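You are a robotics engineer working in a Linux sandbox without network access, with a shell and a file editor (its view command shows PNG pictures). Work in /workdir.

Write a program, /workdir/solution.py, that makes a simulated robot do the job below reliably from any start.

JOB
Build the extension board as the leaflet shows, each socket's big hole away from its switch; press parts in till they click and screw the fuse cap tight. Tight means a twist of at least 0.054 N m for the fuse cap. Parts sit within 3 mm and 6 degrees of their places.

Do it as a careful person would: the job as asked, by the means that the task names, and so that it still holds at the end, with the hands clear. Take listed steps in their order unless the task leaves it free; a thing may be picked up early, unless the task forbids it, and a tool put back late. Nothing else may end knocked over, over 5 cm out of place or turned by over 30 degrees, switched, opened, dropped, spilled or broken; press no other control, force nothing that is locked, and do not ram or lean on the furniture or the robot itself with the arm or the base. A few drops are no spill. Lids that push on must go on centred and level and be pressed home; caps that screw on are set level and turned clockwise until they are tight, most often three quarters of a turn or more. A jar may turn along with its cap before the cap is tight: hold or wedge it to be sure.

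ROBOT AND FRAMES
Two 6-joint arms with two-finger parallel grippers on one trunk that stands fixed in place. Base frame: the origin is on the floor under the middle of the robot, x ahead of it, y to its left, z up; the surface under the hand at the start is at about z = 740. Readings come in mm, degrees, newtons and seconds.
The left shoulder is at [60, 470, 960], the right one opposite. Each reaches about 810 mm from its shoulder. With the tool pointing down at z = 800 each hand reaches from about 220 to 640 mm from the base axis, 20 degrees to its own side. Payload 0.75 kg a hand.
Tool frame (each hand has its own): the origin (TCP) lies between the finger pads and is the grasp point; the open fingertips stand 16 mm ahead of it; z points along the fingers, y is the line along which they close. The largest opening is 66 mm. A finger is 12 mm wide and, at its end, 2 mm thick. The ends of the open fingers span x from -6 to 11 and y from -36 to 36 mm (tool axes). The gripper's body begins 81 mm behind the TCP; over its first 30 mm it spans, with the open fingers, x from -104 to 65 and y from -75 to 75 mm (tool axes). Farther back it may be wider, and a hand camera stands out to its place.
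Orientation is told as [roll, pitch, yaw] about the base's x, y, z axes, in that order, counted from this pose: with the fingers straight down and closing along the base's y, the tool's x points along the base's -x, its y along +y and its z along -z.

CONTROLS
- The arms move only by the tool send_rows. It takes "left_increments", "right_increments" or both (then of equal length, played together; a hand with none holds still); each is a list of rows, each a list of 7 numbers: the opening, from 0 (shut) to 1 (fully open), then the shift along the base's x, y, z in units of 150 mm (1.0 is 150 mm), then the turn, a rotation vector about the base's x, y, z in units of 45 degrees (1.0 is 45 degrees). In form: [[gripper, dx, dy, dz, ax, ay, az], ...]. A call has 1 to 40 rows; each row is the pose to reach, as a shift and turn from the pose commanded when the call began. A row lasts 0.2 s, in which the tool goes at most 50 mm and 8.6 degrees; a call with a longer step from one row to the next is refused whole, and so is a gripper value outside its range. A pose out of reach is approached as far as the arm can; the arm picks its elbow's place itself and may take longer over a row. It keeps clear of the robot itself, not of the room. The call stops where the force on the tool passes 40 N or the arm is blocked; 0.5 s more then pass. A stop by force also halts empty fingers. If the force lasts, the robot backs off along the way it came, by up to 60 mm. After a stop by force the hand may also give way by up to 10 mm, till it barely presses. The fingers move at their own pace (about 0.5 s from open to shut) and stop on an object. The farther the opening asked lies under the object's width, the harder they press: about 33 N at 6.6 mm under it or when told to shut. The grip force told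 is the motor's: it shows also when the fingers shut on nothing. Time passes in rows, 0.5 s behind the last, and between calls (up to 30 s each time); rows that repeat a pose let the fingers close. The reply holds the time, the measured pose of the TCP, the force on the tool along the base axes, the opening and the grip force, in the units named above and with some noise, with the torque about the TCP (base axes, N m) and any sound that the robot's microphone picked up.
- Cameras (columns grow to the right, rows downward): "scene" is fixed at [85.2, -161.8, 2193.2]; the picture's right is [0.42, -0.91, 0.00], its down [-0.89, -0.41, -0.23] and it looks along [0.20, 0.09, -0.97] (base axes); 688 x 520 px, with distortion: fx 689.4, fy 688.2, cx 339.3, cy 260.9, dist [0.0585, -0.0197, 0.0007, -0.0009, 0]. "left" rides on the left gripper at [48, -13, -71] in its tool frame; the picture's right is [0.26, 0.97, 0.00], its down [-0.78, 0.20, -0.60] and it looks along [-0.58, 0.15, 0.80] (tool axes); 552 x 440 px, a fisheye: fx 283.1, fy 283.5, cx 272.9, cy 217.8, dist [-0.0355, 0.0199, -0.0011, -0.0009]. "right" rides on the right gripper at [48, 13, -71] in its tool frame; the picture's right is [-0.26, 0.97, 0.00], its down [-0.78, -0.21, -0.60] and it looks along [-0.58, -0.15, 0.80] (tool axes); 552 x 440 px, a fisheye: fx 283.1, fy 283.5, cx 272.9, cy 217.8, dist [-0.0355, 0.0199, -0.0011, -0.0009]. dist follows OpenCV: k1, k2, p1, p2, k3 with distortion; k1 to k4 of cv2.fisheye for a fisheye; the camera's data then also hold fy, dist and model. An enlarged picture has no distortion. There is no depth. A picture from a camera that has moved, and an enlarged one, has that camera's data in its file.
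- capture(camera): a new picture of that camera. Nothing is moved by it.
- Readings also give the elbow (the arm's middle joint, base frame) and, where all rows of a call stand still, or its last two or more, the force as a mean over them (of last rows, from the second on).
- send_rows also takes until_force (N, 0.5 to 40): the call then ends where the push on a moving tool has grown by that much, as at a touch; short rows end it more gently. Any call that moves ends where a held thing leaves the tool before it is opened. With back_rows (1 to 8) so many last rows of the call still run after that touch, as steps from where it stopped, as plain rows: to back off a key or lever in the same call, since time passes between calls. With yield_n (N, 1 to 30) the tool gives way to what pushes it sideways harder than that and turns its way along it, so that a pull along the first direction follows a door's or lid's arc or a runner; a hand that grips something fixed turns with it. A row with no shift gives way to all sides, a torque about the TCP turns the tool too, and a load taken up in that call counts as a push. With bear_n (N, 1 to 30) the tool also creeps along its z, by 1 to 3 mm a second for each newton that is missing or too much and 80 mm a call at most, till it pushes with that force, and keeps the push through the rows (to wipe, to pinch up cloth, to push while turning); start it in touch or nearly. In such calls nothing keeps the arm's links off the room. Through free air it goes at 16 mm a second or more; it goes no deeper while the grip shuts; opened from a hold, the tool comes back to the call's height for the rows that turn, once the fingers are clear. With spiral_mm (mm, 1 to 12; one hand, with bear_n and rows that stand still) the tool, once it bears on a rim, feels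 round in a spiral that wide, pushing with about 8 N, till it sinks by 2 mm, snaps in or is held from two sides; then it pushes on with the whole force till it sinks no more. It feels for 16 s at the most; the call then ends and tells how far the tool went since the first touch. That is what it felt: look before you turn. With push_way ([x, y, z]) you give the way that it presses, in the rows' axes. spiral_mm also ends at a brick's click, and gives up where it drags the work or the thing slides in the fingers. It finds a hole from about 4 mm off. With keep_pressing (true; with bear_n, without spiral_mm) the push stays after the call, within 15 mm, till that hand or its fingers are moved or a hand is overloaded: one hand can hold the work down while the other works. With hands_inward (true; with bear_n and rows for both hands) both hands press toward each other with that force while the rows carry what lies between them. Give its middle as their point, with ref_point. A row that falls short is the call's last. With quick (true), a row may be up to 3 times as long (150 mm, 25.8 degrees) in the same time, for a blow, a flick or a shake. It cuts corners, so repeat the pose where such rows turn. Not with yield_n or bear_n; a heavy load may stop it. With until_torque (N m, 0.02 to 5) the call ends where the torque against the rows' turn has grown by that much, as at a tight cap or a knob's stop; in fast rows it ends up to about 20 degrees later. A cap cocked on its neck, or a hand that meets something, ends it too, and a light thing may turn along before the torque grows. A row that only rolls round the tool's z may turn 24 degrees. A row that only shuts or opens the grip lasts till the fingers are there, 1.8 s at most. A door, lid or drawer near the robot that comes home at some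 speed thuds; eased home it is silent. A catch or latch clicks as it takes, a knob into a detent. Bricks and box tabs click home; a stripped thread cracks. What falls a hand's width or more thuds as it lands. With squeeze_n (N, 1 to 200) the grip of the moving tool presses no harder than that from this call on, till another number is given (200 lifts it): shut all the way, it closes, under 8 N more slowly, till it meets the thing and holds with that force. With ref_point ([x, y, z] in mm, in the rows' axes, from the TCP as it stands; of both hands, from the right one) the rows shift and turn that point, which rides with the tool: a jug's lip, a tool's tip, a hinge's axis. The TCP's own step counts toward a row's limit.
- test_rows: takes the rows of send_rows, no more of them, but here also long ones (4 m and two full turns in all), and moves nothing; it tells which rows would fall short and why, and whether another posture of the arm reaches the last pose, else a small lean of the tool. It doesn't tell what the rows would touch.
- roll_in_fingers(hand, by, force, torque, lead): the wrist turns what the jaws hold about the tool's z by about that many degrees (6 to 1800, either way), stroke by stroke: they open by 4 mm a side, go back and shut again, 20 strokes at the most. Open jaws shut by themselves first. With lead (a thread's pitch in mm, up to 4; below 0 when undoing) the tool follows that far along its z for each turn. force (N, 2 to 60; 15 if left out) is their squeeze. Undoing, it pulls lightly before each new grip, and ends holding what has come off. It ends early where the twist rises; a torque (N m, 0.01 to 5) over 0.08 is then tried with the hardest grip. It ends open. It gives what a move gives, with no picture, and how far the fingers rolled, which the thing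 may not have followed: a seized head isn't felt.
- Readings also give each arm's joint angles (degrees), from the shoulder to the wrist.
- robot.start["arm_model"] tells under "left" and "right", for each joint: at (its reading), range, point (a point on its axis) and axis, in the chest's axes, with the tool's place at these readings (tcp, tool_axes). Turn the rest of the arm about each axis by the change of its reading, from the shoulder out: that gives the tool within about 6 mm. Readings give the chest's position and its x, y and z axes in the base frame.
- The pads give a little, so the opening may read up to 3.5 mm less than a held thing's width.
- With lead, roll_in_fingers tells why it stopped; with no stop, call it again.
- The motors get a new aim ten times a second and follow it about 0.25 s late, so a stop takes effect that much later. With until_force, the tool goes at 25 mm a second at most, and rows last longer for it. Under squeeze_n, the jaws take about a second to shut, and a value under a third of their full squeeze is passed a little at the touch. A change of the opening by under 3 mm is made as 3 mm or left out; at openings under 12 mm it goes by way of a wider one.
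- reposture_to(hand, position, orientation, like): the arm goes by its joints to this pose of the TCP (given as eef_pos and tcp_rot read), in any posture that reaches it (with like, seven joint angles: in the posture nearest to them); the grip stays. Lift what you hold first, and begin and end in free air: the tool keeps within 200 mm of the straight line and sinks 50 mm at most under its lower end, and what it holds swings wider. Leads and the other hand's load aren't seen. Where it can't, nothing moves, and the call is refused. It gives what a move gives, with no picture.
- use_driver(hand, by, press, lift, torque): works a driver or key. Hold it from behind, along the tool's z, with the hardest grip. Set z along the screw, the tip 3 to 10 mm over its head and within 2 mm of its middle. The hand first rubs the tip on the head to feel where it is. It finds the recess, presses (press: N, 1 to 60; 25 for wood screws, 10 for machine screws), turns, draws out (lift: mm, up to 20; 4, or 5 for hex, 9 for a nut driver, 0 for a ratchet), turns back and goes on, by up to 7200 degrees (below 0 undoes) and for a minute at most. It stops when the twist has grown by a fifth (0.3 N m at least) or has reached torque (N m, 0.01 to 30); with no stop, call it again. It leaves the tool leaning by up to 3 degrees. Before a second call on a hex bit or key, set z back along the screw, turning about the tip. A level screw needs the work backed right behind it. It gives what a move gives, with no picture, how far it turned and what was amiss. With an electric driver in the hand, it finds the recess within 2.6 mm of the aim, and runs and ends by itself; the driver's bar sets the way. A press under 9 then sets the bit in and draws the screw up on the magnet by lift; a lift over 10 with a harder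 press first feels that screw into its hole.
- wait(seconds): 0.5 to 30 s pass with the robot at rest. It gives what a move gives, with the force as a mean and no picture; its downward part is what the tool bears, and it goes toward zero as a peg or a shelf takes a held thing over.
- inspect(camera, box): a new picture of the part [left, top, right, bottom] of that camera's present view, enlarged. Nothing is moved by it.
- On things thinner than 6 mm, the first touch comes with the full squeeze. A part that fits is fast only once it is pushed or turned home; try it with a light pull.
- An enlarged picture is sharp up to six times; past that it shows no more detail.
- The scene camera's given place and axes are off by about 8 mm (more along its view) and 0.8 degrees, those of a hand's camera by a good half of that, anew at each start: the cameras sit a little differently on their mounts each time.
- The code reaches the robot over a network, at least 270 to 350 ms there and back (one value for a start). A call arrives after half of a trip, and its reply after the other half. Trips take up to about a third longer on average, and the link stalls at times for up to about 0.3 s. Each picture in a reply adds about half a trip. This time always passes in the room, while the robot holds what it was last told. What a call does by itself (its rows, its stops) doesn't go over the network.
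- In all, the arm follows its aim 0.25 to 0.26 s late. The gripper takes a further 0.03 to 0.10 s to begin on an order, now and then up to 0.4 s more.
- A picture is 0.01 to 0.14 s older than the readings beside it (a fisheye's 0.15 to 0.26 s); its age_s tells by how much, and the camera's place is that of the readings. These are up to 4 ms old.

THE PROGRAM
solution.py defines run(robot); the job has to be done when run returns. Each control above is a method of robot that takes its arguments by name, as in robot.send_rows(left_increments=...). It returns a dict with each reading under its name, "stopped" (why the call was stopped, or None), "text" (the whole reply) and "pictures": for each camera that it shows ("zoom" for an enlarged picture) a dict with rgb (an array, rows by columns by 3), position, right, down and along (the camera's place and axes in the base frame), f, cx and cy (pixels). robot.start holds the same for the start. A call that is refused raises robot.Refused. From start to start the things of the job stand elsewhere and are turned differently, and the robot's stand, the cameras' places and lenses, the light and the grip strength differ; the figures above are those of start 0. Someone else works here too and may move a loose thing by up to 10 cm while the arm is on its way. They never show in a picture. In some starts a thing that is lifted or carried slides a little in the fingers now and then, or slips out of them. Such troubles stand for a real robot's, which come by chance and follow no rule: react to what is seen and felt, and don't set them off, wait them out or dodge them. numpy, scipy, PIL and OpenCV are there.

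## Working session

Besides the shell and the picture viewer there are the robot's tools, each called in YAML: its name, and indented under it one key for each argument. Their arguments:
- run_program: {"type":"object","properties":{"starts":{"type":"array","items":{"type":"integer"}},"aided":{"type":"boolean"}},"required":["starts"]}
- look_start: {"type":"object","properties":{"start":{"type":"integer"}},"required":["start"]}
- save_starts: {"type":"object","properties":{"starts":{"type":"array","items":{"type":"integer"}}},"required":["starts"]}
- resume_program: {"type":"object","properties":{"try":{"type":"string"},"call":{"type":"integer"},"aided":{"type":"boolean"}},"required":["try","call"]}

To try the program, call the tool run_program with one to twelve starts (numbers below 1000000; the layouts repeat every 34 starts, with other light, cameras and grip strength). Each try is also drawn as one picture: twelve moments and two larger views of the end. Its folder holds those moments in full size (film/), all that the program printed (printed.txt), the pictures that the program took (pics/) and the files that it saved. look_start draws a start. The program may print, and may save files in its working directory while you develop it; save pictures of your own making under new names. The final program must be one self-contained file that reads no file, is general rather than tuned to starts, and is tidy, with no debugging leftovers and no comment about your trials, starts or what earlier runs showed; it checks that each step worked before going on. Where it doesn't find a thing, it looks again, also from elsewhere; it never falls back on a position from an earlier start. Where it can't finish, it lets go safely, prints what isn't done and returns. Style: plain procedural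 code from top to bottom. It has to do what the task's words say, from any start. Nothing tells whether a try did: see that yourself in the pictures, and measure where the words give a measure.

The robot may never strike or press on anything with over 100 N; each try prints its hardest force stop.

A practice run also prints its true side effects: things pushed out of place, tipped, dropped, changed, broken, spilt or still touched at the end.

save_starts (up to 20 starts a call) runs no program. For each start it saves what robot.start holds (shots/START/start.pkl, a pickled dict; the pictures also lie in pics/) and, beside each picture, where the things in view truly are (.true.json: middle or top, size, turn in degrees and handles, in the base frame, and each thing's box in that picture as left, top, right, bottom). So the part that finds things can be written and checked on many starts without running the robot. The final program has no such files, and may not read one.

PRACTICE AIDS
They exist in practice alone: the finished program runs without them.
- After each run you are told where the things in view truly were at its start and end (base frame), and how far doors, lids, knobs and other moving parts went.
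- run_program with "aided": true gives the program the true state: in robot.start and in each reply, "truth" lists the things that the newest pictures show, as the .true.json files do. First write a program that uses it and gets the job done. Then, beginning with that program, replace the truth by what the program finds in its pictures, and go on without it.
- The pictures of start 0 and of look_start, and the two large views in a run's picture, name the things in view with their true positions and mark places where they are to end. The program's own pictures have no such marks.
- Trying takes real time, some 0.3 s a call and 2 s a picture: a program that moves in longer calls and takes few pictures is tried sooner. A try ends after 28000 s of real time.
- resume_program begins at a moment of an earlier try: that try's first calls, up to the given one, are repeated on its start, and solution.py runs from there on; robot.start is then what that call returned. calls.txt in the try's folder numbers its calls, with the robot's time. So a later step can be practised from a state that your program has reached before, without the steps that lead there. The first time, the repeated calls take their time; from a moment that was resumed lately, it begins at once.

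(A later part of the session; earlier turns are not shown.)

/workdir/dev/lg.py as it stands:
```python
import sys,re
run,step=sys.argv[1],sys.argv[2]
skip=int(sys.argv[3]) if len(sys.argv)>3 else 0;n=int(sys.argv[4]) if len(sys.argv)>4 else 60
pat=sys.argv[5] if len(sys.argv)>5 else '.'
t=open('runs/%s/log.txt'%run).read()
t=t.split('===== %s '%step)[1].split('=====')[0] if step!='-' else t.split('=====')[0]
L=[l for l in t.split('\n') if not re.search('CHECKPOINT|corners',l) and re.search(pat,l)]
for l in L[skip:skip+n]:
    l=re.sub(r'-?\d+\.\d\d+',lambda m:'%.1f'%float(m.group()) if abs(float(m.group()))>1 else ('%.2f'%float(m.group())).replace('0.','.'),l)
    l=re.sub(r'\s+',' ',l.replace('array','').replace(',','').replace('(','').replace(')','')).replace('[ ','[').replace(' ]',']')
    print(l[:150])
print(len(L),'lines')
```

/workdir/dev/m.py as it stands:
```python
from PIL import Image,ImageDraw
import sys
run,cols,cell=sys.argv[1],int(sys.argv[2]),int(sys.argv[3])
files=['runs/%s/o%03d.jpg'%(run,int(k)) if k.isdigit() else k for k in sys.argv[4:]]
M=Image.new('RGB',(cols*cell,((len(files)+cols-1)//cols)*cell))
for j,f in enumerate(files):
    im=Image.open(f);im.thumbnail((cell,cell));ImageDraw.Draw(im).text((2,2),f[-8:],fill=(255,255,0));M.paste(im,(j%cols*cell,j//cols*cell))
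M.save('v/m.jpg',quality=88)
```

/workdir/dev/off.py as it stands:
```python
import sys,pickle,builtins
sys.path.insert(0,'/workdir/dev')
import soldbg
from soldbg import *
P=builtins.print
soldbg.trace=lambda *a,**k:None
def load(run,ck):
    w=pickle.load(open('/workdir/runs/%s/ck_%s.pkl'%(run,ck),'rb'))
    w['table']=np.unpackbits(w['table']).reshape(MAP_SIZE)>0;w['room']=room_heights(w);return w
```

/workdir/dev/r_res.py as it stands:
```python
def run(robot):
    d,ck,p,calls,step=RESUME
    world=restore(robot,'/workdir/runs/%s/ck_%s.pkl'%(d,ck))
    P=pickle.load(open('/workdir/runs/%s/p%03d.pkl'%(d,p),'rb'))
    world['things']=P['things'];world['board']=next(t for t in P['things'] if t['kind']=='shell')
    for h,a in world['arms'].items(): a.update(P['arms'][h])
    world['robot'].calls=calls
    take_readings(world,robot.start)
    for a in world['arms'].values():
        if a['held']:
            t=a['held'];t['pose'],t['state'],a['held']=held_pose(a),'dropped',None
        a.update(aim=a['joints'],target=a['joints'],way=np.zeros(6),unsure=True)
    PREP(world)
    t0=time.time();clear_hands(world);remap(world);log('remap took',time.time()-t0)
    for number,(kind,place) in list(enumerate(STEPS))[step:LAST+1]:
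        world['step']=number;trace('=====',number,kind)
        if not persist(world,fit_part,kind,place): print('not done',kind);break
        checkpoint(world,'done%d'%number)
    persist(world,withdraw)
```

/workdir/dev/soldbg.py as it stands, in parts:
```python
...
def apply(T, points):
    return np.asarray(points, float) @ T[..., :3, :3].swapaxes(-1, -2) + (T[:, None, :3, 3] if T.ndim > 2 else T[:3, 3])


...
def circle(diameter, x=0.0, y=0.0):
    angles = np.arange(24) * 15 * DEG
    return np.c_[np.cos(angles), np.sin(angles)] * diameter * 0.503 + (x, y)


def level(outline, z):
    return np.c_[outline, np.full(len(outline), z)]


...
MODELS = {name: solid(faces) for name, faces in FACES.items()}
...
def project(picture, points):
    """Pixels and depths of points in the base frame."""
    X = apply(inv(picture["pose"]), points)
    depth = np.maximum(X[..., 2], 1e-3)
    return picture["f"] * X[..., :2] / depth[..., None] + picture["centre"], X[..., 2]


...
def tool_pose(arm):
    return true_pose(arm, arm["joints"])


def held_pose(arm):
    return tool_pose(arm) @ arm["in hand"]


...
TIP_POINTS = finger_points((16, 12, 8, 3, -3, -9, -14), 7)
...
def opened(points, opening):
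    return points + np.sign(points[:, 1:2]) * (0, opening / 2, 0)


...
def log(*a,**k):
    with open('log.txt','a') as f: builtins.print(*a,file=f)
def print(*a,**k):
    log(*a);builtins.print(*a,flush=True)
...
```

```bash
cd /workdir && awk '/===== 17/,0' runs/077_start88/log.txt | grep -m2 corners; echo; python3 dev/lg.py 077_start80 17 0 60 '.' | cut -c1-200; awk '/===== 17/,0' runs/077_start80/log.txt | grep -m3 corners; grep -h "plan fuse" runs/0[67]*/log.txt | sed 's/^\[[0-9]*\] //' | awk '{print}' | sort -k5 -n | cut -c1-130 | tail -25
```

```text
[830] corners [135.61  64.08  51.59  52.26  52.37  51.28  84.81  93.72] [ -4.   9.  -9.  -9.  -9.  -9. -13. -13.] [18. 19. 15. 15. 16. 15. 16. 17.] [-25. -14.  26.  48.  56.  53.  44.   2.] 
[843] corners [140.13  67.71  51.56  52.32  52.43  51.37  81.31  98.68] [ -4.  10.  -9.  -9.  -9.  -9. -12. -13.] [19. 19. 15. 16. 16. 15. 15. 18.] [-27. -15.  25.  48.  55.  52.  43.   1.] 

fuse 
[1026] plan fuse left True 2.2 6 16 [480.9 3.8 744.] [363.4 115.2 788.8] tilts [15 15] 
[1029] look block .89 [.98 .77 .25 -.09 .19 -.16] #273
[1033] at grasp [-.47 0.2 -.47 -.05 -.09 -.16] [-0.4 1.3 2.] 
[1034] shut 4.8 6 [-.46 .31 -.67 .08 -.03 -.23] [-6.5 7. 2.3] 
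[1036] in hand fuse [.55 0.9 .84] [.83 -1.1 .27 .61 -0.2 -0.2] #274
[1038] in hand fuse [0.6 .89 0.8] [.54 -.41 0.1 .23 -.38 0.] #275
[1038] board .89 [.15 .34 .14 -.19 -.03 -.04] #276
[1040] in hand fuse [.96 0.9 .86] [.54 -.41 0.1 .23 -.38 0.] #277
[1040] board .93 [-.16 -.27 .18 -.15 .07 -.07] #278
[1041] above [1. 0.] [-.41 .47 -2.6 .12 23.9 -.12] 
[1044] dipped [-.71 1.3 -.04 .27 24.1 -.32] [-2.8 2.8 12.6] 
[1045] stage [-.94 1.6 -0. .39 24.3 .08] [-0.7 2. 13.6] 
[1046] stage [-.92 2.0 .08 .41 12.1 .39] [-3.1 5.5 10.1] 
[1047] stage [-1.3 2.3 0.4 .73 .18 .55] [-3.8 6.6 10.6] 
[1049] in hand fuse [.75 .81 .76] [0.9 -.92 -.12 .76 -.11 -.19] #279
[1049] board 0.9 [.31 .26 -.11 .25 .02 .02] #280
[1049] in? 20.3 [1.4 2.5 20.3 .42 0.3 .79] 
[1054] lifted 0.9 .38 #281
[1056] in hand fuse [.91 .89 .84] [0.9 -.92 -.12 .76 -.11 -.19] #282
[1056] board .88 [.05 .02 .08 -.14 -.09 .02] #283
[1058] in hand fuse [0.9 .87 .77] [0.9 -.92 -.12 .76 -.11 -.19] #284
[1058] board .84 [-.16 -.15 -.15 .09 -.06 -.05] #285
[1059] above [.71 .71] [.12 0.1 -2.2 -16.8 16.9 -.11] 
[1062] dipped [.37 1.1 -.45 -16.7 17.2 -.05] [0.3 -1.7 13.3] 
[1063] stage [.87 1.2 -.47 -16.9 17.3 .25] [-4. 6.3 13.3] 
[1064] stage [.83 2.0 -0.4 -8.1 8.8 .57] [3.1 -1.3 5.6] 
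[1066] in hand fuse [.86 .89 .79] [1.2 -.91 -.05 .83 .03 -.17] #286
[1066] board .91 [.33 -.01 .28 .02 .07 .04] #287
[1066] in? 22.0 [1.4 2.2 21.1 -8.1 9.1 .51] 
[1071] lifted .89 .16 #288
[1073] in hand fuse [.37 0.9 .85] [.48 -.14 -.15 .24 -.14 0.] #289
[1073] board .89 [-.32 -.04 -.05 -.04 .07 .06] #290
[1075] in hand fuse [.65 .93 .86] [.86 -0.6 .03 .29 .11 .08] #291
[1075] board .91 [.09 -.18 -.19 .03 -.02 -.08] #292
[1076] above [.71 -.71] [-0.5 0.3 -3.0 17.1 17.0 -.03] 
[1079] dipped [-1.4 .85 -.32 17.4 17.2 .19] [-4. 5. 14.6] 
[1080] stage [-1.7 .96 -.23 17.4 17.2 0.2] [0.1 1.1 8.9] 
[1081] stage [-2.2 1.1 -.21 9.3 8.9 .21] [-3.9 4.6 8.8] 
[1083] in hand fuse [.95 .89 .86] [.86 -0.6 .03 .29 .11 .08] #293
[1083] board .88 [.32 .19 .13 -.08 .07 -.03] #294
[1083] in? 21.9 [1.8 3.5 20.9 9.2 9. .21] 
[1088] lifted .86 .28 #295
[1090] in hand fuse [.98 .93 .84] [.86 -0.6 .03 .29 .11 .08] #296
[1090] board .89 [-.18 .04 -.06 .01 -.02 .07] #297
[1092] in hand fuse [.87 .81 .74] [.86 -0.6 .03 .29 .11 .08] #298
[1092] board .89 [.02 0.2 -.21 .02 0. -.06] #299
[1093] above [0. 1.] [-.07 -.35 -2.1 -23.8 .02 .12] 
[1096] dipped [-.36 -0.6 .26 -23.9 .15 -.09] [3. -3.6 12.4] 
[1097] stage [.15 -.46 .25 -24.0 .14 -.11] [-8.3 10.9 7.8] 
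[1098] stage [1.4 -.05 .06 -11.8 .17 .42] [3.7 -3.8 4.9] 
[1099] stage [3.8 1.1 -.28 .76 .38 .24] [4. -2.2 5.4] 
[1101] in hand fuse [.85 .82 .75] [.86 -0.6 .03 .29 .11 .08] #300
[1101] board .87 [.33 -.14 .12 -.02 -.08 -.01] #301
[1101] in? 20.3 [1.6 4.3 20.2 .82 0.4 .27] 
[1106] lifted .86 .23 #302
[1108] in hand fuse [.95 .87 .88] [.86 -0.6 .03 .29 .11 .08] #303
[1108] board .87 [-.47 -.29 .21 0. -.01 .03] #304
[1110] in hand fuse [1. 0.9 .87] [.86 -0.6 .03 .29 .11 .08] #305
[1110] board .89 [.09 .21 -.23 .05 .02 .05] #306
508 lines
[1038] corners [1.26 1.35 2.58 5.71 6.27 5.4  3.15 1.85] [38. 29. 14. 10. 21. 15.  9. 20.] [16. 16. 15. 16. 16. 16. 15. 15.] [57. 54. 46. 43. 45. 51. 59. 60.] 
[1056] corners [3.26 1.36 2.56 5.75 6.35 5.49 5.23 1.84] [38. 30. 15. 10. 21. 14.  7. 19.] [15. 15. 15. 16. 16. 15. 15. 14.] [57. 55. 46. 43. 45. 51. 59. 60.] 
[1073] corners [3.25 3.35 2.59 5.77 6.33 5.44 3.18 1.85] [39. 29. 14.  9. 21. 15.  8. 20.] [15. 14. 15. 16. 16. 16. 15. 14.] [57. 54. 46. 43. 44. 51. 59. 60.] 
plan fuse left True 2.3 6 16 [593.55 123.66 744.  ] [465.36 288.69 789.04] tilts [15, 15] 
plan fuse left False 2.5 6 18 [496.86 332.07 742.9 ] [339.61 139.11 742.9 ] tilts [14, 14] 
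plan fuse left True 2.8 6 16 [486.84  11.1  744.  ] [364.78 124.52 788.99] tilts [15, 15] 
plan fuse left True 2.9 6 16 [545.98  34.03 744.  ] [403.48 202.76 789.25] tilts [20, 20] 
plan fuse left True 2.9 6 16 [553.87  48.42 744.  ] [410.44 207.45 789.24] tilts [20, 20] 
plan fuse left True 3.0 6 16 [558.11  20.18 744.  ] [399.41 237.43 788.99] tilts [25, 25] 
plan fuse left True 3.1 6 16 [590.62  99.65 744.  ] [461.16 269.99 788.89] tilts [15, 15] 
plan fuse left True 3.5 6 16 [650.36 117.84 744.  ] [502.96 120.77 788.94] tilts [25, 25] 
plan fuse left True 3.6 6 16 [567.94   8.25 744.  ] [410.32 227.36 789.08] tilts [25, 25] 
plan fuse left True 3.6 6 16 [629.02 106.45 744.  ] [471.31 110.73 789.17] tilts [25, 25] 
plan fuse left True 4.1 6 16 [569.8   29.28 744.  ] [414.58 195.78 789.1 ] tilts [25, 25] 
plan fuse left True 4.4 6 16 [553.6   20.73 744.  ] [430.76 163.85 789.63] tilts [20, 20] 
plan fuse right True 5.5 6 16 [579.23 -18.57 744.  ] [478.71 -86.94 788.42] tilts [30, 30] 
plan fuse right True 5.6 6 16 [527.4  -22.72 744.  ] [403.82 132.11 789.06] tilts [30, 30] 
plan fuse left True 6.0 6 16 [612.66  81.26 744.  ] [477.55 273.56 788.85] tilts [30, 30] 
plan fuse left True 6.5 6 16 [616.56  70.23 744.  ] [464.57 260.52 789.05] tilts [30, 30] 
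plan fuse left True 7.2 6 16 [616.56  70.23 744.  ] [467.56 259.65 788.58] tilts [30, 30] 
plan fuse right True 7.4 6 16 [551.13 -37.   744.  ] [414.79 129.39 788.71] tilts [35, 35] 
plan fuse right True 7.7 6 16 [594.44 -87.   744.  ] [437.86 142.93 789.56] tilts [35, 35] 
plan fuse right True 8.1 6 16 [592.49 -61.77 744.  ] [421.22 158.22 789.3 ] tilts [35, 35] 
plan fuse left True 8.3 6 16 [598.07  21.84 744.  ] [475.5  186.23 789.15] tilts [30, 30] 
plan fuse right True 8.5 6 16 [542.1  -46.15 744.  ] [418.1  126.87 789.5 ] tilts [35, 35] 
plan fuse right True 10.0 6 16 [524.7  -70.61 744.27] [397.62 145.6  789.6 ] tilts [40, 40] 
plan fuse right True 10.5 6 16 [584.73 -63.56 744.  ] [427.22 142.43 789.27] tilts [40, 40] 
plan fuse right True 19.9 6 16 [593.54 -42.66 744.  ] [440.31 184.01 788.88] tilts [40, 40] 
```

```bash
cd /workdir && python3 dev/m.py 077_start80 3 520 276 278 280 281 285 287; python3 dev/lg.py 077_start80 14 0 60 '.' | cut -c1-200; cat runs/077_start80/printed.txt | tail -30 | cut -c1-300
```

```text
holder 
[641] plan holder right False 12.5 19.6 30 [548.5 -81.3 749.9] [324.0 -326.4 749.9] tilts [15 15] 
[644] look holder 0.9 [.97 -.49 -.08 .08 -.15 .36] #164
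[646] at grasp [-1.6 -1.4 -1.8 -.22 0.2 -.29] [-3.9 -5. 1.3] 
[647] shut 18.5 19.6 [-1.5 -1.3 -1.9 -.21 0.2 -.28] [-3. -2.8 4.5] 
[649] in hand holder [.59 .74 .71] [-.02 .17 .12 0.1 -.84 -.43] #165
[652] in hand holder [.56 .71 .65] [0.2 -.09 .16 .02 -.36 -.33] #166
[654] put down [-.56 -.08 -.56 -.21 .23 -.11] [-1.7 -2.1 9.2] 
[657] plan holder right False 7.2 19.6 30 [324.0 -326.4 749.9] [240.4 89.7 740.] tilts [35 55] 
[659] look holder .89 [-1.1 .22 -.72 .44 .58 .08] #167
[662] at grasp [.57 -.39 -.19 -.02 -.01 .04] [-3.6 0.1 1.9] 
[663] shut 17.3 19.6 [1.4 -.32 -.38 .03 -0.2 -.18] [-2.9 -1. 3.6] 
[665] in hand holder [.43 .72 .68] [-.68 -0.1 -.04 -.03 -.09 .08] #168
[667] in hand holder [.35 .77 .67] [-1.5 .16 2. -.02 -2.1 -0.1] #169
[669] put down [1.2 .57 .34 .05 -.23 -.17] [-3.5 -6.1 5.2] 
[672] plan holder left True 0.3 19.6 30 [240.4 89.7 740.] [363.5 116.6 765.9] tilts [0 0] 
[675] look holder .79 [1.4 1.2 .15 -.17 .15 -.56] #170
[678] at grasp [-1.0 -.52 -.78 -.37 .18 -.11] [-0.1 -0.2 3.2] 
[679] shut 18.2 19.6 [-1.7 .59 -1.7 -.03 .32 -.11] [-1.3 3.5 3.] 
[681] in hand holder [.37 0.7 .64] [.78 -.51 .01 .36 -.36 .02] #171
[683] in hand holder [.64 .69 .64] [0.5 -.85 -.13 .61 -.71 .04] #172
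[683] board .71 [-.68 -.45 -.76 -.23 .07 .24] #173
[685] in hand holder [.67 .65 0.6] [0.5 -.85 -.13 .61 -.71 .04] #174
[685] board .83 [.34 -.26 -.61 -.04 -.03 -0.1] #175
[687] above [.71 -.71] [-.76 -.95 -2.1 16.8 17.3 -.09] 
[690] dipped [-0.8 -.53 1.9 17.0 17.4 -.17] [-1.8 1.6 7.9] 
[691] stage [-.56 -.27 2.2 17.1 17.3 .03] [-2.7 6.9 9.2] 
[692] stage [1.1 1.2 1.5 8.7 8.6 .56] [1.8 -2. 4.2] 
[694] in hand holder [0.4 .63 .65] [5.5 -1.4 -1.2 .81 8.6 .01] #176
[694] board .83 [.04 .29 .14 -.22 .01 -.09] #177
[694] in? 20.8 [-1.8 -.54 17.6 8.5 18.0 1.4] 
[699] lifted .82 .39 #178
[701] in hand holder [.56 .53 .57] [3.4 -.83 -1.4 .06 4.6 .04] #179
[701] board .78 [.03 -.22 -.28 -0.1 .12 .22] #180
[703] in hand holder [.72 .69 .66] [5.5 -1.4 -1.2 .81 8.6 .01] #181
[703] board .86 [-.25 .03 -.02 .01 .11 -.15] #182
[705] above [1. 0.] [-0.5 -.22 -3.3 -.27 24.0 .02] 
[707] dipped [.47 .43 -.49 .15 23.9 -.12] [-1.3 0.2 11.4] 
[708] stage [3.9 .35 .16 .44 23.7 -.04] [-3.1 5. 7.5] 
[709] stage [5.3 1.1 .31 .47 11.2 -.02] [2.7 -2.4 5.5] 
[711] in hand holder [.32 .46 .66] [9.4 -1.3 -3.1 0.6 18.1 .09] #183
[711] board .76 [0.6 .07 -.09 -.08 -0.1 -.04] #184
[711] in? 21.5 [3.3 .07 19. .55 20.7 .12] 
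[716] lifted .83 .32 #185
[718] in hand holder [.67 .43 .61] [9.4 -1.3 -3.1 0.6 18.1 .09] #186
[718] board .82 [-0.5 .05 .48 .13 .01 .06] #187
Setback: the holder has slid in the fingers.
[721] in hand holder [.53 .44 .71] [9.1 -.56 -2.3 -0.4 17.9 .35] #188
[723] put down [-.21 -1.9 .36 -0.1 -.37 -.51] [-3.9 1.3 13.7] 
[737] look holder .96 [-0.1 -2.2 -.06 -0.4 -.49 -5.8] #189
[737] plan holder left True 0.0 19.6 30 [274.2 190.1 739.9] [363.1 116.1 764.8] tilts [4 5] 
[739] look holder 0.8 [-.14 .31 .25 .18 0.3 -5.2] #190
[742] at grasp [-.63 -.85 -.34 .07 -.15 .18] [0.1 -0.1 2.9] 
[743] shut 18.2 19.6 [-.93 -.85 -.54 .02 -.08 -.31] [1.6 -0.7 6.8] 
[745] in hand holder [.34 .71 .68] [0.4 -.88 -.05 -.01 .09 .01] #191
[747] in hand holder [.56 .64 .55] [.16 -.64 -.42 .06 -.17 .03] #192
[747] board .85 [.36 -.15 .06 -.08 0. 0.1] #193
[749] in hand holder [.72 .68 .66] [.16 -.64 -.42 .06 -.17 .03] #194
[749] board .82 [-.08 .23 -.16 .01 -.09 -.24] #195
[751] above [-1. 0.] [-1.5 -0.6 -2.7 .21 -23.9 .07] 
72 lines
Setback: the holder has slid in the fingers.
Setback: the fingers don't get down round the lamp.
Setback: the lamp has slid in the fingers.
Setback: the fuse doesn't go in.
Setback: the fuse doesn't go in.
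Setback: the fuse doesn't go in.
Setback: the fuse doesn't go in.
Setback: the fuse doesn't go in.
Setback: the fuse doesn't go in.
Setback: the fuse doesn't go in.
Setback: the fuse doesn't go in.
Not done: fuse, cap.
```

View /workdir/v/m.jpg

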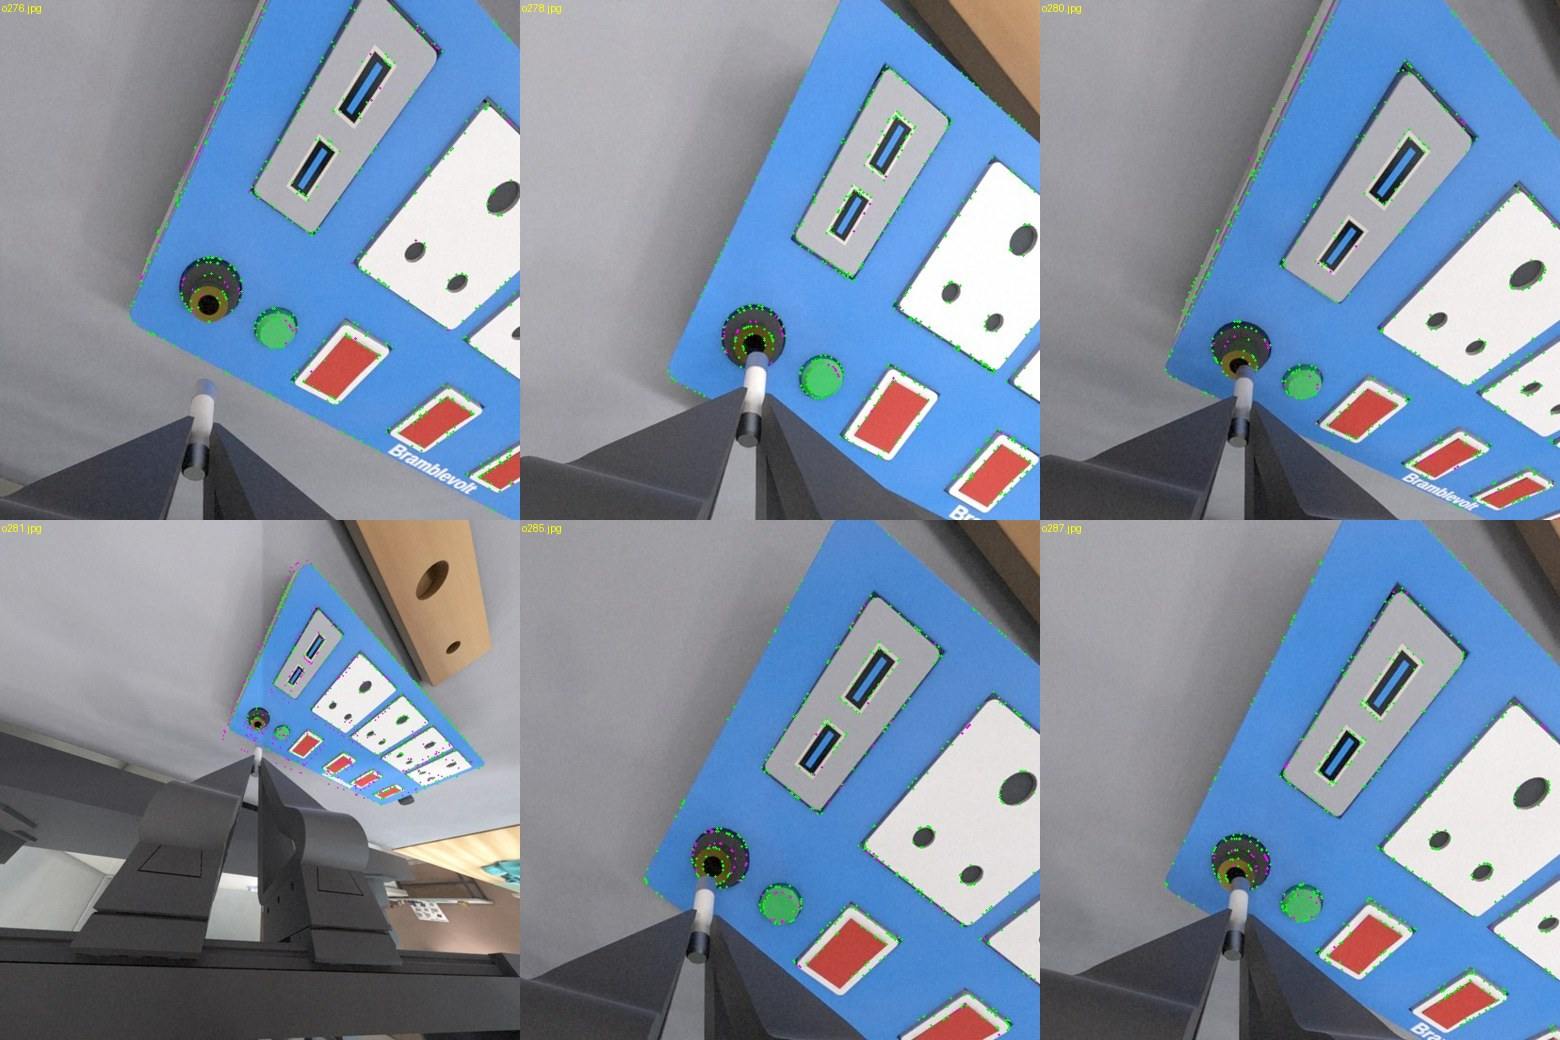

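```bash
cd /workdir && cat > dev/z.py <<'EOF'
# zoom of trace pictures round the held part: z.py RUN half n1 n2 ...
from off import *
from PIL import Image
run,half=sys.argv[1],float(sys.argv[2]);out=[]
for n in sys.argv[3:]:
    Q=pickle.load(open('/workdir/runs/%s/p%03d.pkl'%(run,int(n)),'rb'))
    rgb=cv2.imdecode(Q['jpg'],1)
    arm=next(a for a in Q['arms'].values() if a['held'])
    T=held_pose(arm)
    c,d=project(Q,apply(T,[(0,0,6)]))
    c=c[0];s=half*Q['f']/float(np.ravel(d)[0]);k=260/s
    M=np.array([[k,0,260-k*c[0]],[0,k,260-k*c[1]]])
    im=(255*(cv2.warpAffine(rgb,M,(520,520),flags=cv2.INTER_CUBIC)/255.)**.7).astype(np.uint8)
    B=next(t for t in Q['things'] if t['kind']=='shell')['pose'] if Q['tag'][0]!='board' else Q['fits'][0]
    def dots(X,col):
        for u,v in project(Q,X)[0]@M[:,:2].T+M[:,2]: cv2.circle(im,(int(u),int(v)),1,col,-1)
    dots(apply(T,MODELS[arm['held']['kind']]['points']),(0,255,0))
    dots(apply(B,level(circle(7,-113,-30),60)),(255,0,0));dots(apply(B,level(circle(12.1,-113,-30),60)),(255,0,0))
    dots(apply(tool_pose(arm),opened(TIP_POINTS,arm['opening'])),(255,255,0))
    cv2.putText(im,n,(5,20),0,.7,(255,255,0),2);out.append(im)
while len(out)%3: out.append(out[0]*0)
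Image.fromarray(np.vstack([np.hstack(out[i:i+3]) for i in range(0,len(out),3)])).save('/workdir/v/m.jpg',quality=90)
EOF
cd dev; python3 z.py 077_start80 18 278 280 285 287 294 301; cd ..; grep -h "TRIES fuse" runs/0[67]*/log.txt | awk '{print $4}' | sort | uniq -c; python3 dev/lg.py 077_start80 - 0 40 'calib|lens|offs|cal' | cut -c1-200; cat src/60*
```

```text
     37 1
      6 2
      3 3
0 lines
# ---------------------------------------------------------------- calibrating the arms on the shell
# An arm's errors: six joint offsets, the shift and tilt of its foot, the shift and turn of its camera.

ERROR_SIZES = np.array([2.5, 1.5, 1.5, 4, 4, 4, 20, 20, 6, 0.4, 0.4, 4, 4, 4, 0.5, 0.5, 0.5])


def with_errors(arm, errors):
    shoulder, eye = pose(p=SHOULDERS[arm["hand"]]), pose(p=arm["camera"][:3, 3])
    return {"offsets": errors[:6], "foot": nudged(shoulder, np.r_[errors[6:11], 0]) @ inv(shoulder),
            "lens error": nudged(eye, errors[11:]) @ inv(eye)}


def seen_at(arm, errors, view):
    """Where a view puts the shell if the arm has these errors."""
    trial = {**arm, **with_errors(arm, errors)}
    return true_pose(trial, view["joints"]) @ trial["lens error"] @ view["shell"]


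def sensitivity(arm, errors, view):
    T = seen_at(arm, errors, view)
    return np.array([twist_to(T, seen_at(arm, errors + step, view)) for step in np.eye(17) * 0.01]).T / 0.01


def fit_errors(arm, errors, views, shell):
    """The errors that best explain the views, their covariance and each view's misfit."""
    for _ in range(4):
        information, pull, misfits = np.diag(ERROR_SIZES ** -2), -errors / ERROR_SIZES ** 2, []
        for view in views:
            J, residual = sensitivity(arm, errors, view), twist_to(seen_at(arm, errors, view), shell)
            weight = np.linalg.inv(2 * view["covariance"] + spread(0.4, 0.08))
            misfits.append(residual @ weight @ residual)
            weight /= 1 + misfits[-1] / 20 * (len(views) > 4)
            information += J.T @ weight @ J
            pull += J.T @ weight @ residual
        errors = errors + np.linalg.solve(information, pull)
    return errors, np.linalg.inv(information), np.array(misfits)


def calibrate(world, arm):
    """Looks at the shell in many postures, till enough views agree on the arm's errors."""
    shell, maps = world["board"]["pose"], relief(world)
    park(world, but=arm)
    choices = []
    for x, distance in ((-50, 200), (50, 200), (0, 280), (0, 400)):
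        q, lines = viewpoints(arm, maps, apply(shell, (x, 0, 20)), distance)
        choices += list(q[(lines[:, 2] < -np.cos(55 * DEG)) & (np.abs(q[:, 5]) < 130) & (np.abs(q[:, 3]) < 90)])
    choices = np.array(choices)
    errors, covariance, views, misfits = np.zeros(17), np.diag(ERROR_SIZES ** 2), [], []
    novelty = -np.abs(choices - np.median(choices, 0)).sum(1)
    for attempt in range(18):
        travel(world, arm, choices[novelty.argmax()])
        apart = np.linalg.norm((choices - choices[novelty.argmax()]) * (3, 3, 2, 1, 1.5, 0.6), axis=1)
        novelty = np.minimum(novelty, apart) if attempt else apart
        picture = hand_picture(world, arm, surroundings("shell", shell, 12 if len(views) > 3 else 40), 1000)
        view = {"joints": arm["joints"], "shell": picture["mounted"] @ inv(picture["pose"]) @ shell}
        J = sensitivity(arm, errors, view)
        fit = locate(picture, MODELS["shell"], shell, J @ covariance @ J.T + spread(2, 0.5), [fingers(arm)])
        fit = fit and refine(picture, MODELS["shell"], fit["pose"], fit["pose"], spread(20, 5), [fingers(arm)], (3, 2))
        if fit and fit["score"] > 0.55:
            view.update(shell=picture["mounted"] @ inv(picture["pose"]) @ fit["pose"], covariance=fit["covariance"])
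            views.append(view)
            errors, covariance, misfits = fit_errors(arm, errors, views, shell)
            arm.update(with_errors(arm, errors))
            trace("view", arm["hand"], arm["joints"].round(), round(fit["score"], 2), misfits.round(), picture=picture, fits=[fit])
        if np.sum(np.less(misfits, 30)) >= 11:
            trace("errors", errors, np.sqrt(np.diag(covariance)))
            return
    raise Setback(f"the {arm['hand']} camera's views of the shell don't agree")
```

View /workdir/v/m.jpg

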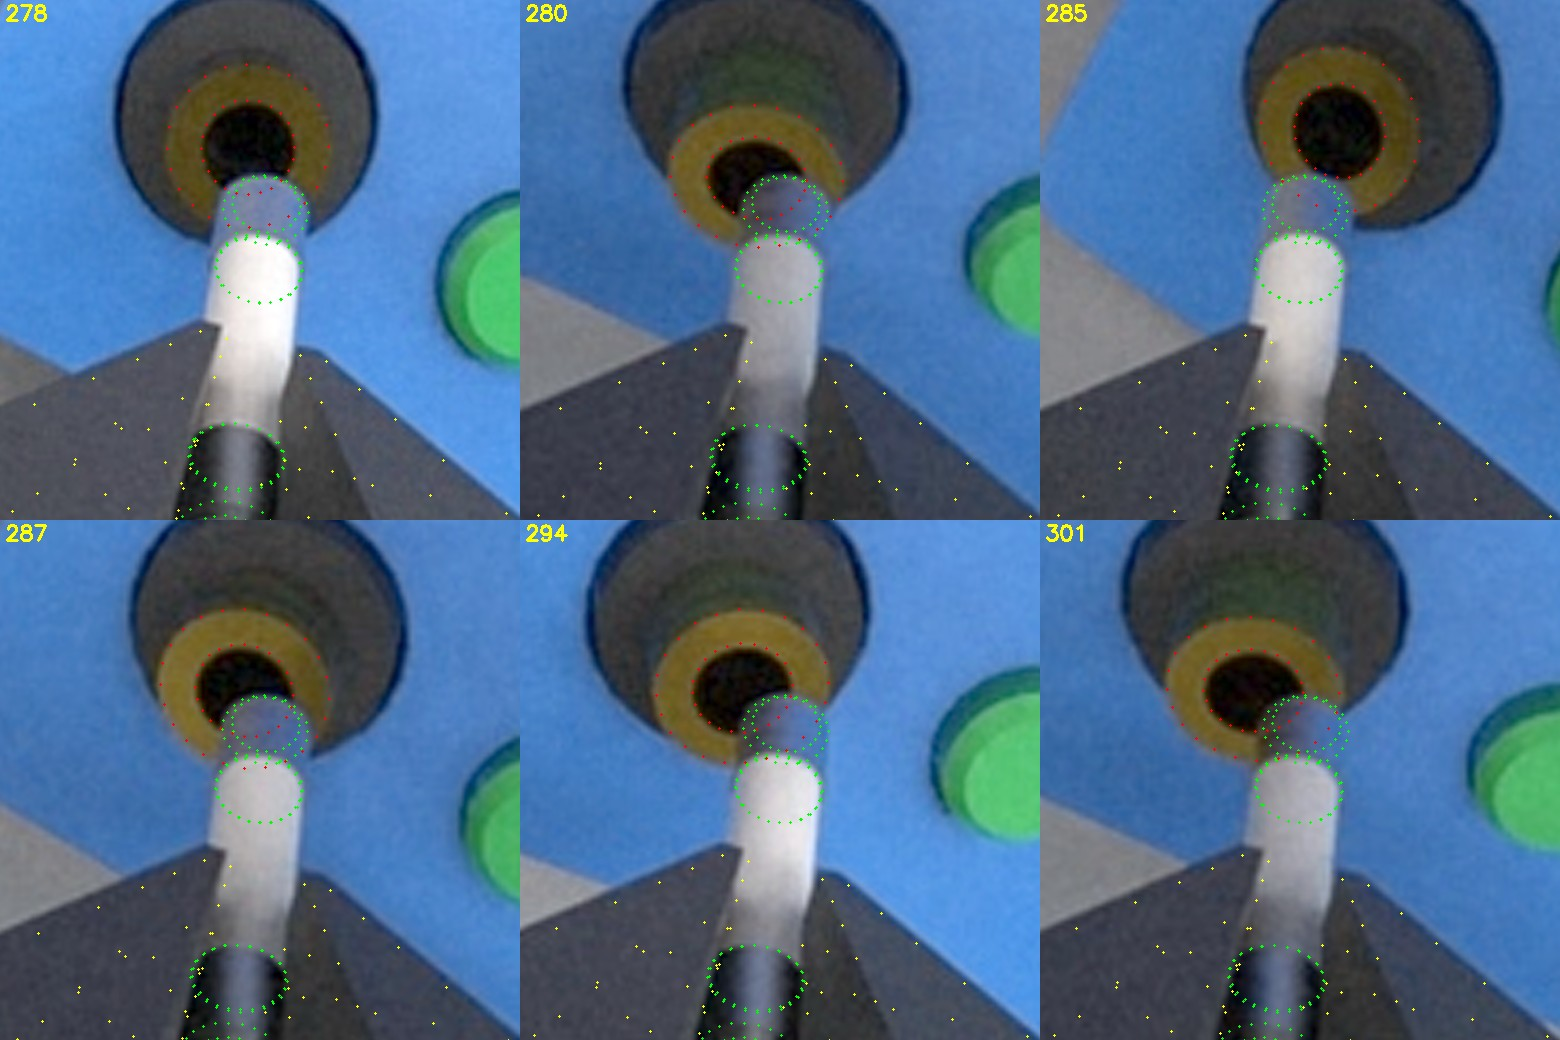

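```bash
cd /workdir && cat > dev/t2.py <<'EOF'
import re,glob,sys,numpy as np
np.set_printoptions(precision=1,suppress=True,linewidth=200)
step=sys.argv[1]
num=lambda s:np.array([float(x) for x in re.findall(r'-?\d+\.?\d*(?:e-?\d+)?',s)])
for d in sorted(sum([glob.glob('runs/'+p) for p in sys.argv[2:]],[])):
    try:t=open(d+'/log.txt').read().split('===== %s '%step)[1].split('=====')[0].split('\n')
    except Exception: continue
    for l in t:
        b=l.split('] ',1)[-1]
        if b.startswith('above'): a=num(b)
        if b.startswith('dipped'): p=num(b)
        if b.startswith('in?'):
            q=num(b);c=a[:2];R=np.array([[c[0],-c[1]],[c[1],c[0]]])
            print(d[5:8]+d[-3:],'dir %4.0f'%np.degrees(np.arctan2(c[1],c[0])),'above',a[2:5],'dip',p[:3],'dipxy',R@p[:2],'end',q[1:4])
EOF
python3 dev/t2.py 17 077_start80 | head -24;  python3 dev/t2.py 17 '071*' '065*' | head -40
```

```text
077t80 dir    0 above [-0.4  0.5 -2.6] dip [-0.7  1.3 -0. ] dipxy [-0.7  1.3] end [ 1.4  2.5 20.3]
077t80 dir   45 above [ 0.1  0.1 -2.2] dip [ 0.4  1.1 -0.5] dipxy [-0.5  1. ] end [ 1.4  2.2 21.1]
077t80 dir  -45 above [-0.5  0.3 -3. ] dip [-1.4  0.8 -0.3] dipxy [-0.4  1.6] end [ 1.8  3.5 20.9]
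077t80 dir   90 above [-0.1 -0.3 -2.1] dip [-0.4 -0.6  0.3] dipxy [ 0.6 -0.4] end [ 1.6  4.3 20.2]
077t80 dir  -90 above [-1.   0.1 -2.6] dip [-0.9  0.   0.7] dipxy [0.  0.9] end [ 2.   2.4 20.2]
077t80 dir    0 above [-0.4  0.7 -3.3] dip [-0.3  1.4 -0.1] dipxy [-0.3  1.4] end [ 2.1  2.9 20.2]
077t80 dir   45 above [ 0.3  0.3 -2.7] dip [0.7 0.3 0.1] dipxy [0.3 0.8] end [ 2.3  3.9 20.2]
077t80 dir  -45 above [ 0.1  0.8 -3.2] dip [-1.2  1.1  0.4] dipxy [-0.1  1.6] end [ 1.9  3.9 20.1]
077t80 dir   90 above [-0.7 -0.1 -1.5] dip [ 0.4 -0.1  0.4] dipxy [0.1 0.4] end [ 2.1  4.1 20. ]
077t80 dir  -90 above [-0.   0.2 -2.4] dip [-0.8  0.4  0.9] dipxy [0.4 0.8] end [ 2.9  2.1 20. ]
077t80 dir    0 above [-0.7 -0.3 -2.8] dip [-0.7  0.7 -0.4] dipxy [-0.7  0.7] end [ 0.6  2.  20.7]
077t80 dir   45 above [-0.   0.5 -4.2] dip [ 0.6  1.  -0.5] dipxy [-0.3  1.1] end [ 1.6  2.6 21.1]
077t80 dir  -45 above [-0.  -0.2 -2.3] dip [-0.4  0.6 -0.5] dipxy [0.1 0.7] end [ 1.8  2.4 21.4]
077t80 dir   90 above [-1.6 -0.  -1.3] dip [-0.7  0.2  0.4] dipxy [-0.2 -0.7] end [ 0.5  0.7 20.2]
077t80 dir    0 above [ 0.1  0.8 -3. ] dip [-0.   1.3 -0.9] dipxy [-0.   1.3] end [ 0.6  2.3 23.2]
077t80 dir    0 above [-0.1  0.3 -3. ] dip [-0.1  1.3 -2.6] dipxy [-0.1  1.3] end [ 2.1  2.8 23.6]
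077t80 dir   45 above [-0.1 -0.2 -3.1] dip [ 0.3  0.5 -2.4] dipxy [-0.2  0.6] end [ 2.1  1.2 23.8]
077t80 dir  -45 above [ 0.1  1.  -2.8] dip [-1.4  1.9 -1.8] dipxy [0.4 2.3] end [ 3.6  3.3 22.8]
077t80 dir    0 above [-0.4 -0.7 -2.8] dip [-0.3  0.1 -1.6] dipxy [-0.3  0.1] end [ 2.2  1.1 22.7]
077t80 dir   90 above [-2.5 -1.  -1.7] dip [-1.7 -1.  -0.5] dipxy [ 1.  -1.7] end [ 3.2  0.9 21.8]
077t80 dir    0 above [-0.4  0.2 -3.4] dip [-1.1  1.2 -1.1] dipxy [-1.1  1.2] end [ 1.1  2.3 21.7]
077t80 dir   45 above [-0.5  0.4 -2.8] dip [-0.1  0.8 -0.7] dipxy [-0.6  0.5] end [ 1.4  1.5 21.6]
077t80 dir  -45 above [-1.  -0.1 -3.7] dip [-1.6  0.1 -0.5] dipxy [-1.1  1.2] end [ 1.2  2.8 21.5]
077t80 dir    0 above [ 0.1  0.4 -3.3] dip [-0.1  1.1 -0.8] dipxy [-0.1  1.1] end [ 0.7  1.4 23.1]
065t43 dir    0 above [-0.5  0.7 -3.2] dip [-0.6 -0.1  1.9] dipxy [-0.6 -0.1] end [-0.4 -0.5  7.7]
065t44 dir    0 above [-1.4 -0.2 -2.6] dip [-1.7  0.   2.1] dipxy [-1.7  0. ] end [-1.1  0.1  7.9]
065t45 dir   45 above [ 0.1  0.9 -3.9] dip [-0.4  1.3 -0.2] dipxy [-1.2  0.6] end [-1.1  0.5 20.8]
065t45 dir    0 above [-0.8  1.1 -3.1] dip [-1.5  0.2  0.9] dipxy [-1.5  0.2] end [-0.6  1.3  5.3]
065t46 dir    0 above [-0.6 -0.7 -2.8] dip [-1.9 -0.1  1.6] dipxy [-1.9 -0.1] end [-1.2 -0.5  6.7]
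065t47 dir  -45 above [-0.2  0.3 -3.1] dip [-0.8 -0.2  2.5] dipxy [-0.7  0.4] end [-0.6  0.4  7.1]
065t49 dir    0 above [-0.7  0.2 -3.1] dip [-0.3  0.3  1.9] dipxy [-0.3  0.3] end [0.6 0.1 7. ]
065t51 dir   45 above [ 0.3 -0.  -3.7] dip [-1.9 -0.1  3.2] dipxy [-1.3 -1.4] end [-0.5  0.3  5.5]
065t52 dir    0 above [ 0.3 -0.1 -2.8] dip [-0.5  0.5  1.3] dipxy [-0.5  0.5] end [0.1 0.5 4.1]
065t53 dir   90 above [-0.6 -1.  -3.4] dip [-1.7 -1.2  1.1] dipxy [ 1.2 -1.7] end [ 6.1 -2.9 20.6]
065t53 dir   90 above [-1.3  0.3 -2.6] dip [-1.9 -0.1  2.2] dipxy [ 0.1 -1.9] end [-0.2 -0.7  7.8]
065t54 dir  -90 above [-0.3 -0.6 -2. ] dip [-0.4 -1.3  2.4] dipxy [-1.3  0.4] end [ 1.5 -6.  22.2]
065t54 dir  -90 above [-0.6 -0.7 -1.8] dip [1.2 0.6 0. ] dipxy [ 0.6 -1.2] end [ 4.  -6.6 20.1]
065t54 dir  -90 above [-1.4 -0.8 -1.2] dip [-0.8 -1.1  4.4] dipxy [-1.1  0.8] end [ 0.6  0.4 10. ]
065t55 dir -135 above [ 0.  -0.2 -2.3] dip [ 0.1 -0.4  2.3] dipxy [-0.4  0.2] end [-0.2 -1.3  6.4]
071t56 dir -135 above [-0.9  0.3 -2.7] dip [-1.4 -0.1  2.7] dipxy [1.  1.1] end [-2.7  1.1  2.2]
071t58 dir   45 above [-0.9 -0.1 -3.1] dip [-1.  -0.1  2.1] dipxy [-0.7 -0.7] end [ 0.8 -0.3  6.5]
071t59 dir  -45 above [-0.9 -0.  -3.3] dip [-0.3 -0.2  2.5] dipxy [-0.3  0.1] end [-0.9  0.1  8.3]
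071t60 dir -135 above [ 0.1 -0.6 -3.4] dip [ 0.3 -0.9  0.6] dipxy [-0.8  0.5] end [-0.7  0.4 20.4]
071t60 dir   90 above [-0.6  0.8 -3.7] dip [-0.7  1.2 -0. ] dipxy [-1.2 -0.7] end [-0.6  0.4 20.6]
071t60 dir  -90 above [-0.1 -0.2 -3.5] dip [-0.7 -0.6  2.7] dipxy [-0.6  0.7] end [-0.2  0.3  5.7]
071t62 dir  -45 above [-0.1  0.2 -3.1] dip [-1.  -0.3  2.9] dipxy [-1.   0.5] end [-0.6  0.1  5.4]
071t65 dir    0 above [-0.8  0.9 -2. ] dip [-1.8  0.8  4. ] dipxy [-1.8  0.8] end [-0.8  0.2  5.2]
071t66 dir   90 above [ 0.2 -0.2 -3.9] dip [-0.5 -1.3 -1.6] dipxy [ 1.3 -0.5] end [ 4.7 -1.7 20.5]
071t66 dir   90 above [-0.8  0.6 -2.2] dip [-1.1  0.2  2.1] dipxy [-0.2 -1.1] end [ 1.  -0.3  7.4]
071t69 dir   90 above [-0.9 -0.6 -3.4] dip [-1.   0.   1.9] dipxy [-0. -1.] end [ 0.3 -0.2  7.9]
071t70 dir    0 above [-0.7  0.3 -2.3] dip [-0.7  0.1  3.7] dipxy [-0.7  0.1] end [-0.6  0.9  6.8]
071t71 dir    0 above [-0.8  0.1 -3. ] dip [-0.6 -0.3  2.7] dipxy [-0.6 -0.3] end [-0.8  0.4  7.5]
071t72 dir   45 above [-0.   1.  -3.7] dip [-0.6  1.7  0.6] dipxy [-1.6  0.8] end [-0.9  0.1  5.8]
```

```bash
cd /workdir && python3 dev/lg.py 077_start85 1 0 130 '^(?!.*(stage|in hand|\] board))' | cut -c1-150
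```

```text
neutral rail 
[142] plan neutral rail left True 1.6 7.7 18 [365.6 478.0 740.] [499.3 173.1 746.0] tilts [10 10] 
[146] look neutral rail .65 [-1.9 -.19 -1.2 -0. -.65 .02] #39
Setback: the neutral rail isn't where it was.
[158] look neutral rail .95 [-2.1 1.4 .11 0.1 .47 .12] #40
[158] plan neutral rail left True 1.6 7.7 18 [363.4 479.4 740.1] [499.3 173.1 746.0] tilts [10 10] 
[161] look neutral rail .71 [.56 .28 .02 .06 -.16 .13] #41
[163] at grasp [.59 .31 .86 .03 -0.2 .27] [1.4 0. 2.1] 
[164] shut 6.6 7.7 [.29 .41 .56 .03 -.21 .27] [-0.3 -1.5 3.7] 
[166] aside [-80 80 10] 2.6 
[173] above [-1 1] [-4.2 -2.7 -4.8 -23.0 -2.1 .09] 
[176] dipped [-5.3 -2.6 4.9 -23.0 -2.3 .04] [0.6 -1.2 1.7] 
[187] in? 3.8 [-1.3 -1.3 2.6 .05 .69 .33] 
[187] TRIES neutral rail 1 
[189] press 12 [.66 .44 2.2 -.72 .36 .48] [-0.1 1.1 21.4] 
[195] seat neutral rail [.53 .61] [[-.66 .11 5.1 .15 2.3 -.12] [-2.0 .05 4.7 2.1 1.6 .66]] #48
Setback: the neutral rail lies outside its place.
[207] look neutral rail .89 [-.05 -0.2 1.4 2.0 1.2 .31] #49
[207] plan neutral rail left True 1.0 7.7 18 [496.9 169.8 752.7] [497.1 170.6 746.2] tilts [1 0] 
[209] look neutral rail 0.9 [1.9 51.9 -3.2 -1.1 -1.8 -.13] #50
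[209] plan neutral rail left True 1.0 7.7 18 [498.8 221.7 749.5] [497.1 170.6 746.2] tilts [2 0] 
[211] look neutral rail .75 [-.34 .78 -1.7 1.4 -.05 -0.1] #51
[213] at grasp [0.6 .79 .99 -.08 -.15 -.15] [0.7 -0.1 2.] 
[214] shut 6.6 7.7 [.22 .69 0.2 -.16 -.14 .16] [-1.1 -0.1 6.4] 
[216] aside [-80 -120 10] 2.5 
[224] above [-1 -1] [-4.2 -2.3 -3.1 23.1 -2.3 -0.2] 
[227] dipped [-3.5 -3.4 4.2 23.2 -2.0 -.93] [-3. 2.3 5.3] 
[238] in? 3.8 [6.1 2.2 3.5 .64 -.13 -.05] 
[241] lifted .82 .33 #57
[241] aside [-80 -120 10] 2.5 
[252] above [1 -1] [-4.3 -3.3 -2.9 23.0 2.4 .19] 
[254] dipped [-5.4 -2.0 5. 23.1 2.7 -.76] [-0.6 -0.8 3.9] 
[263] in? 11.3 [9.8 -3.5 6.8 11.8 1.9 .32] 
[266] lifted .71 .32 #62
[266] aside [-80 -120 10] 2.5 
[275] above [1 -1] [-3.8 -2.0 -3. 23.1 2.2 -.09] 
[277] dipped [-5.0 -1.3 4.7 23.2 2.6 -.66] [-1.9 0. 5.8] 
[286] in? 8.4 [7.5 -3.1 7.2 11.5 .06 .76] 
[289] lifted .73 .46 #67
[289] aside [-40 -80 70] 2.5 
[296] above [-1 -1] [-4.6 -3.4 -2.5 23.1 -2.4 .05] 
[298] dipped [-4.1 -2.7 4.1 23.0 -2.3 .06] [-0.3 -0.2 2.4] 
[309] in? 6.9 [2.1 2.7 5.8 -.81 .59 .16] 
[312] lifted .77 .52 #72
[312] aside [-80 -120 10] 2.5 
[320] above [1 -1] [-4.3 -2.1 -4.6 23.3 2.1 -.29] 
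[322] dipped [-5.5 -.47 3.9 23.2 2.8 -.91] [-1.2 0.2 4.2] 
[331] in? 9.5 [10.5 -4.7 7.0 12.0 .73 .09] 
[334] lifted 0.7 .33 #77
Setback: the neutral rail doesn't go in.
[340] put down [1.3 -.79 6.4 -.33 -0.4 .13] [-4.4 2.6 13.8] 
[354] look neutral rail 0.9 [1.0 -54.1 .43 -.34 0.3 .77] #79
[354] plan neutral rail left True 1.0 7.7 18 [499.5 168.4 748.3] [496.5 182.0 745.9] tilts [0 0] 
[356] look neutral rail .99 [-13.2 -104.3 -7.1 2.5 101.1 -0.9] #80
Setback: no hand can get at the neutral rail.
[368] look neutral rail None None #81
[368] found {'neutral rail': 1} ['neutral rail' [705. -398.] .84] #82
[371] look neutral rail .66 [2.6 -10.9 .99 -0.5 .44 -.21] #83
[371] found {'neutral rail': 1} ['neutral rail' [395. -397.] .83] #84
[373] look neutral rail .56 [18.7 -22.3 11.7 79.7 -.25 -0.4] #85
[373] found {'neutral rail': 1} ['neutral rail' [236. 76.] .78] #86
[375] look neutral rail .74 [-1.7 3.3 1.8 -.02 .99 -.03] #87
[375] plan neutral rail left False 2.6 12.0 24 [234.0 79.3 757.8] [234.0 79.3 757.8] tilts [11 11] 
[378] look neutral rail .42 [1.8 3.9 .17 .12 -.86 -.49] #88
Setback: the neutral rail isn't where it was.
[390] look neutral rail .57 [-.71 66.0 -.43 .07 -.99 -.31] #89
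[390] found {'neutral rail': 1} ['neutral rail' [706. -398.] .84] #90
[393] look neutral rail .77 [4.7 -26.3 10.4 80.4 -.73 .12] #91
[393] plan neutral rail right False 1.0 12.0 24 [710.7 -423.9 757.0] [710.7 -423.9 757.0] tilts [11 11] 
[395] look neutral rail 0.7 [9.3 -4.0 -9.5 80.8 -.78 .94] #92
[395] plan neutral rail right False 1.6 15.3 35 [720.0 -428.0 747.4] [720.0 -428.0 747.4] tilts [18 18] 
[397] look neutral rail .71 [5.5 15.3 8.4 -82.3 .27 -1.2] #93
[397] plan neutral rail right False 1.1 12.0 24 [725.5 -412.6 755.9] [725.5 -412.6 755.9] tilts [16 16] 
[399] look neutral rail .66 [8.0 -10.7 -10.3 80.3 -.44 1.2] #94
[399] plan neutral rail right False 1.7 15.3 35 [733.4 -423.3 745.5] [733.4 -423.3 745.5] tilts [19 19] 
[401] look neutral rail .63 [3.5 11.2 10.8 -79.8 .68 -.97] #95
Setback: the neutral rail isn't where it was.
[413] look neutral rail .78 [22.9 10.4 9.3 -81.0 .68 -1.2] #96
[413] plan neutral rail right False 1.7 12.0 24 [756.3 -413.0 754.8] [756.3 -413.0 754.8] tilts [31 31] 
[415] look neutral rail .68 [-66.5 .39 -.81 .85 -.48 .12] #97
[415] plan neutral rail right False 0.9 12.0 24 [689.7 -412.6 754.] [689.7 -412.6 754.] tilts [11 11] 
[417] look neutral rail .74 [-16.2 -.04 -.45 -0.4 -.29 -.26] #98
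[417] plan neutral rail right False 0.8 12.0 24 [673.5 -412.6 753.5] [673.5 -412.6 753.5] tilts [7 7] 
[419] look neutral rail .71 [2.8 .05 -.36 .43 -.37 .11] #99
[421] at grasp [-.51 -.76 -.76 -.09 .18 -.04] [-1.4 -0.5 1.2] 
[422] shut 0.0 12.0 [-1.0 -1.2 -2.3 .01 .38 -.12] [-7.7 -0.5 1.2] 
Setback: the fingers haven't shut on the neutral rail.
[435] look neutral rail .71 [-16.2 .46 -.22 -.02 0.3 .08] #100
[435] plan neutral rail right False 0.8 12.0 24 [657.3 -412.1 753.3] [657.3 -412.1 753.3] tilts [2 2] 
[438] look neutral rail .65 [59.1 -.77 1.9 -.12 -.43 .17] #101
Setback: the neutral rail isn't where it was.
Not done: neutral rail earth rail surge guard frame charger socket socket socket socket switch switch switch switch holder lamp cover fuse cap.

93 lines
```

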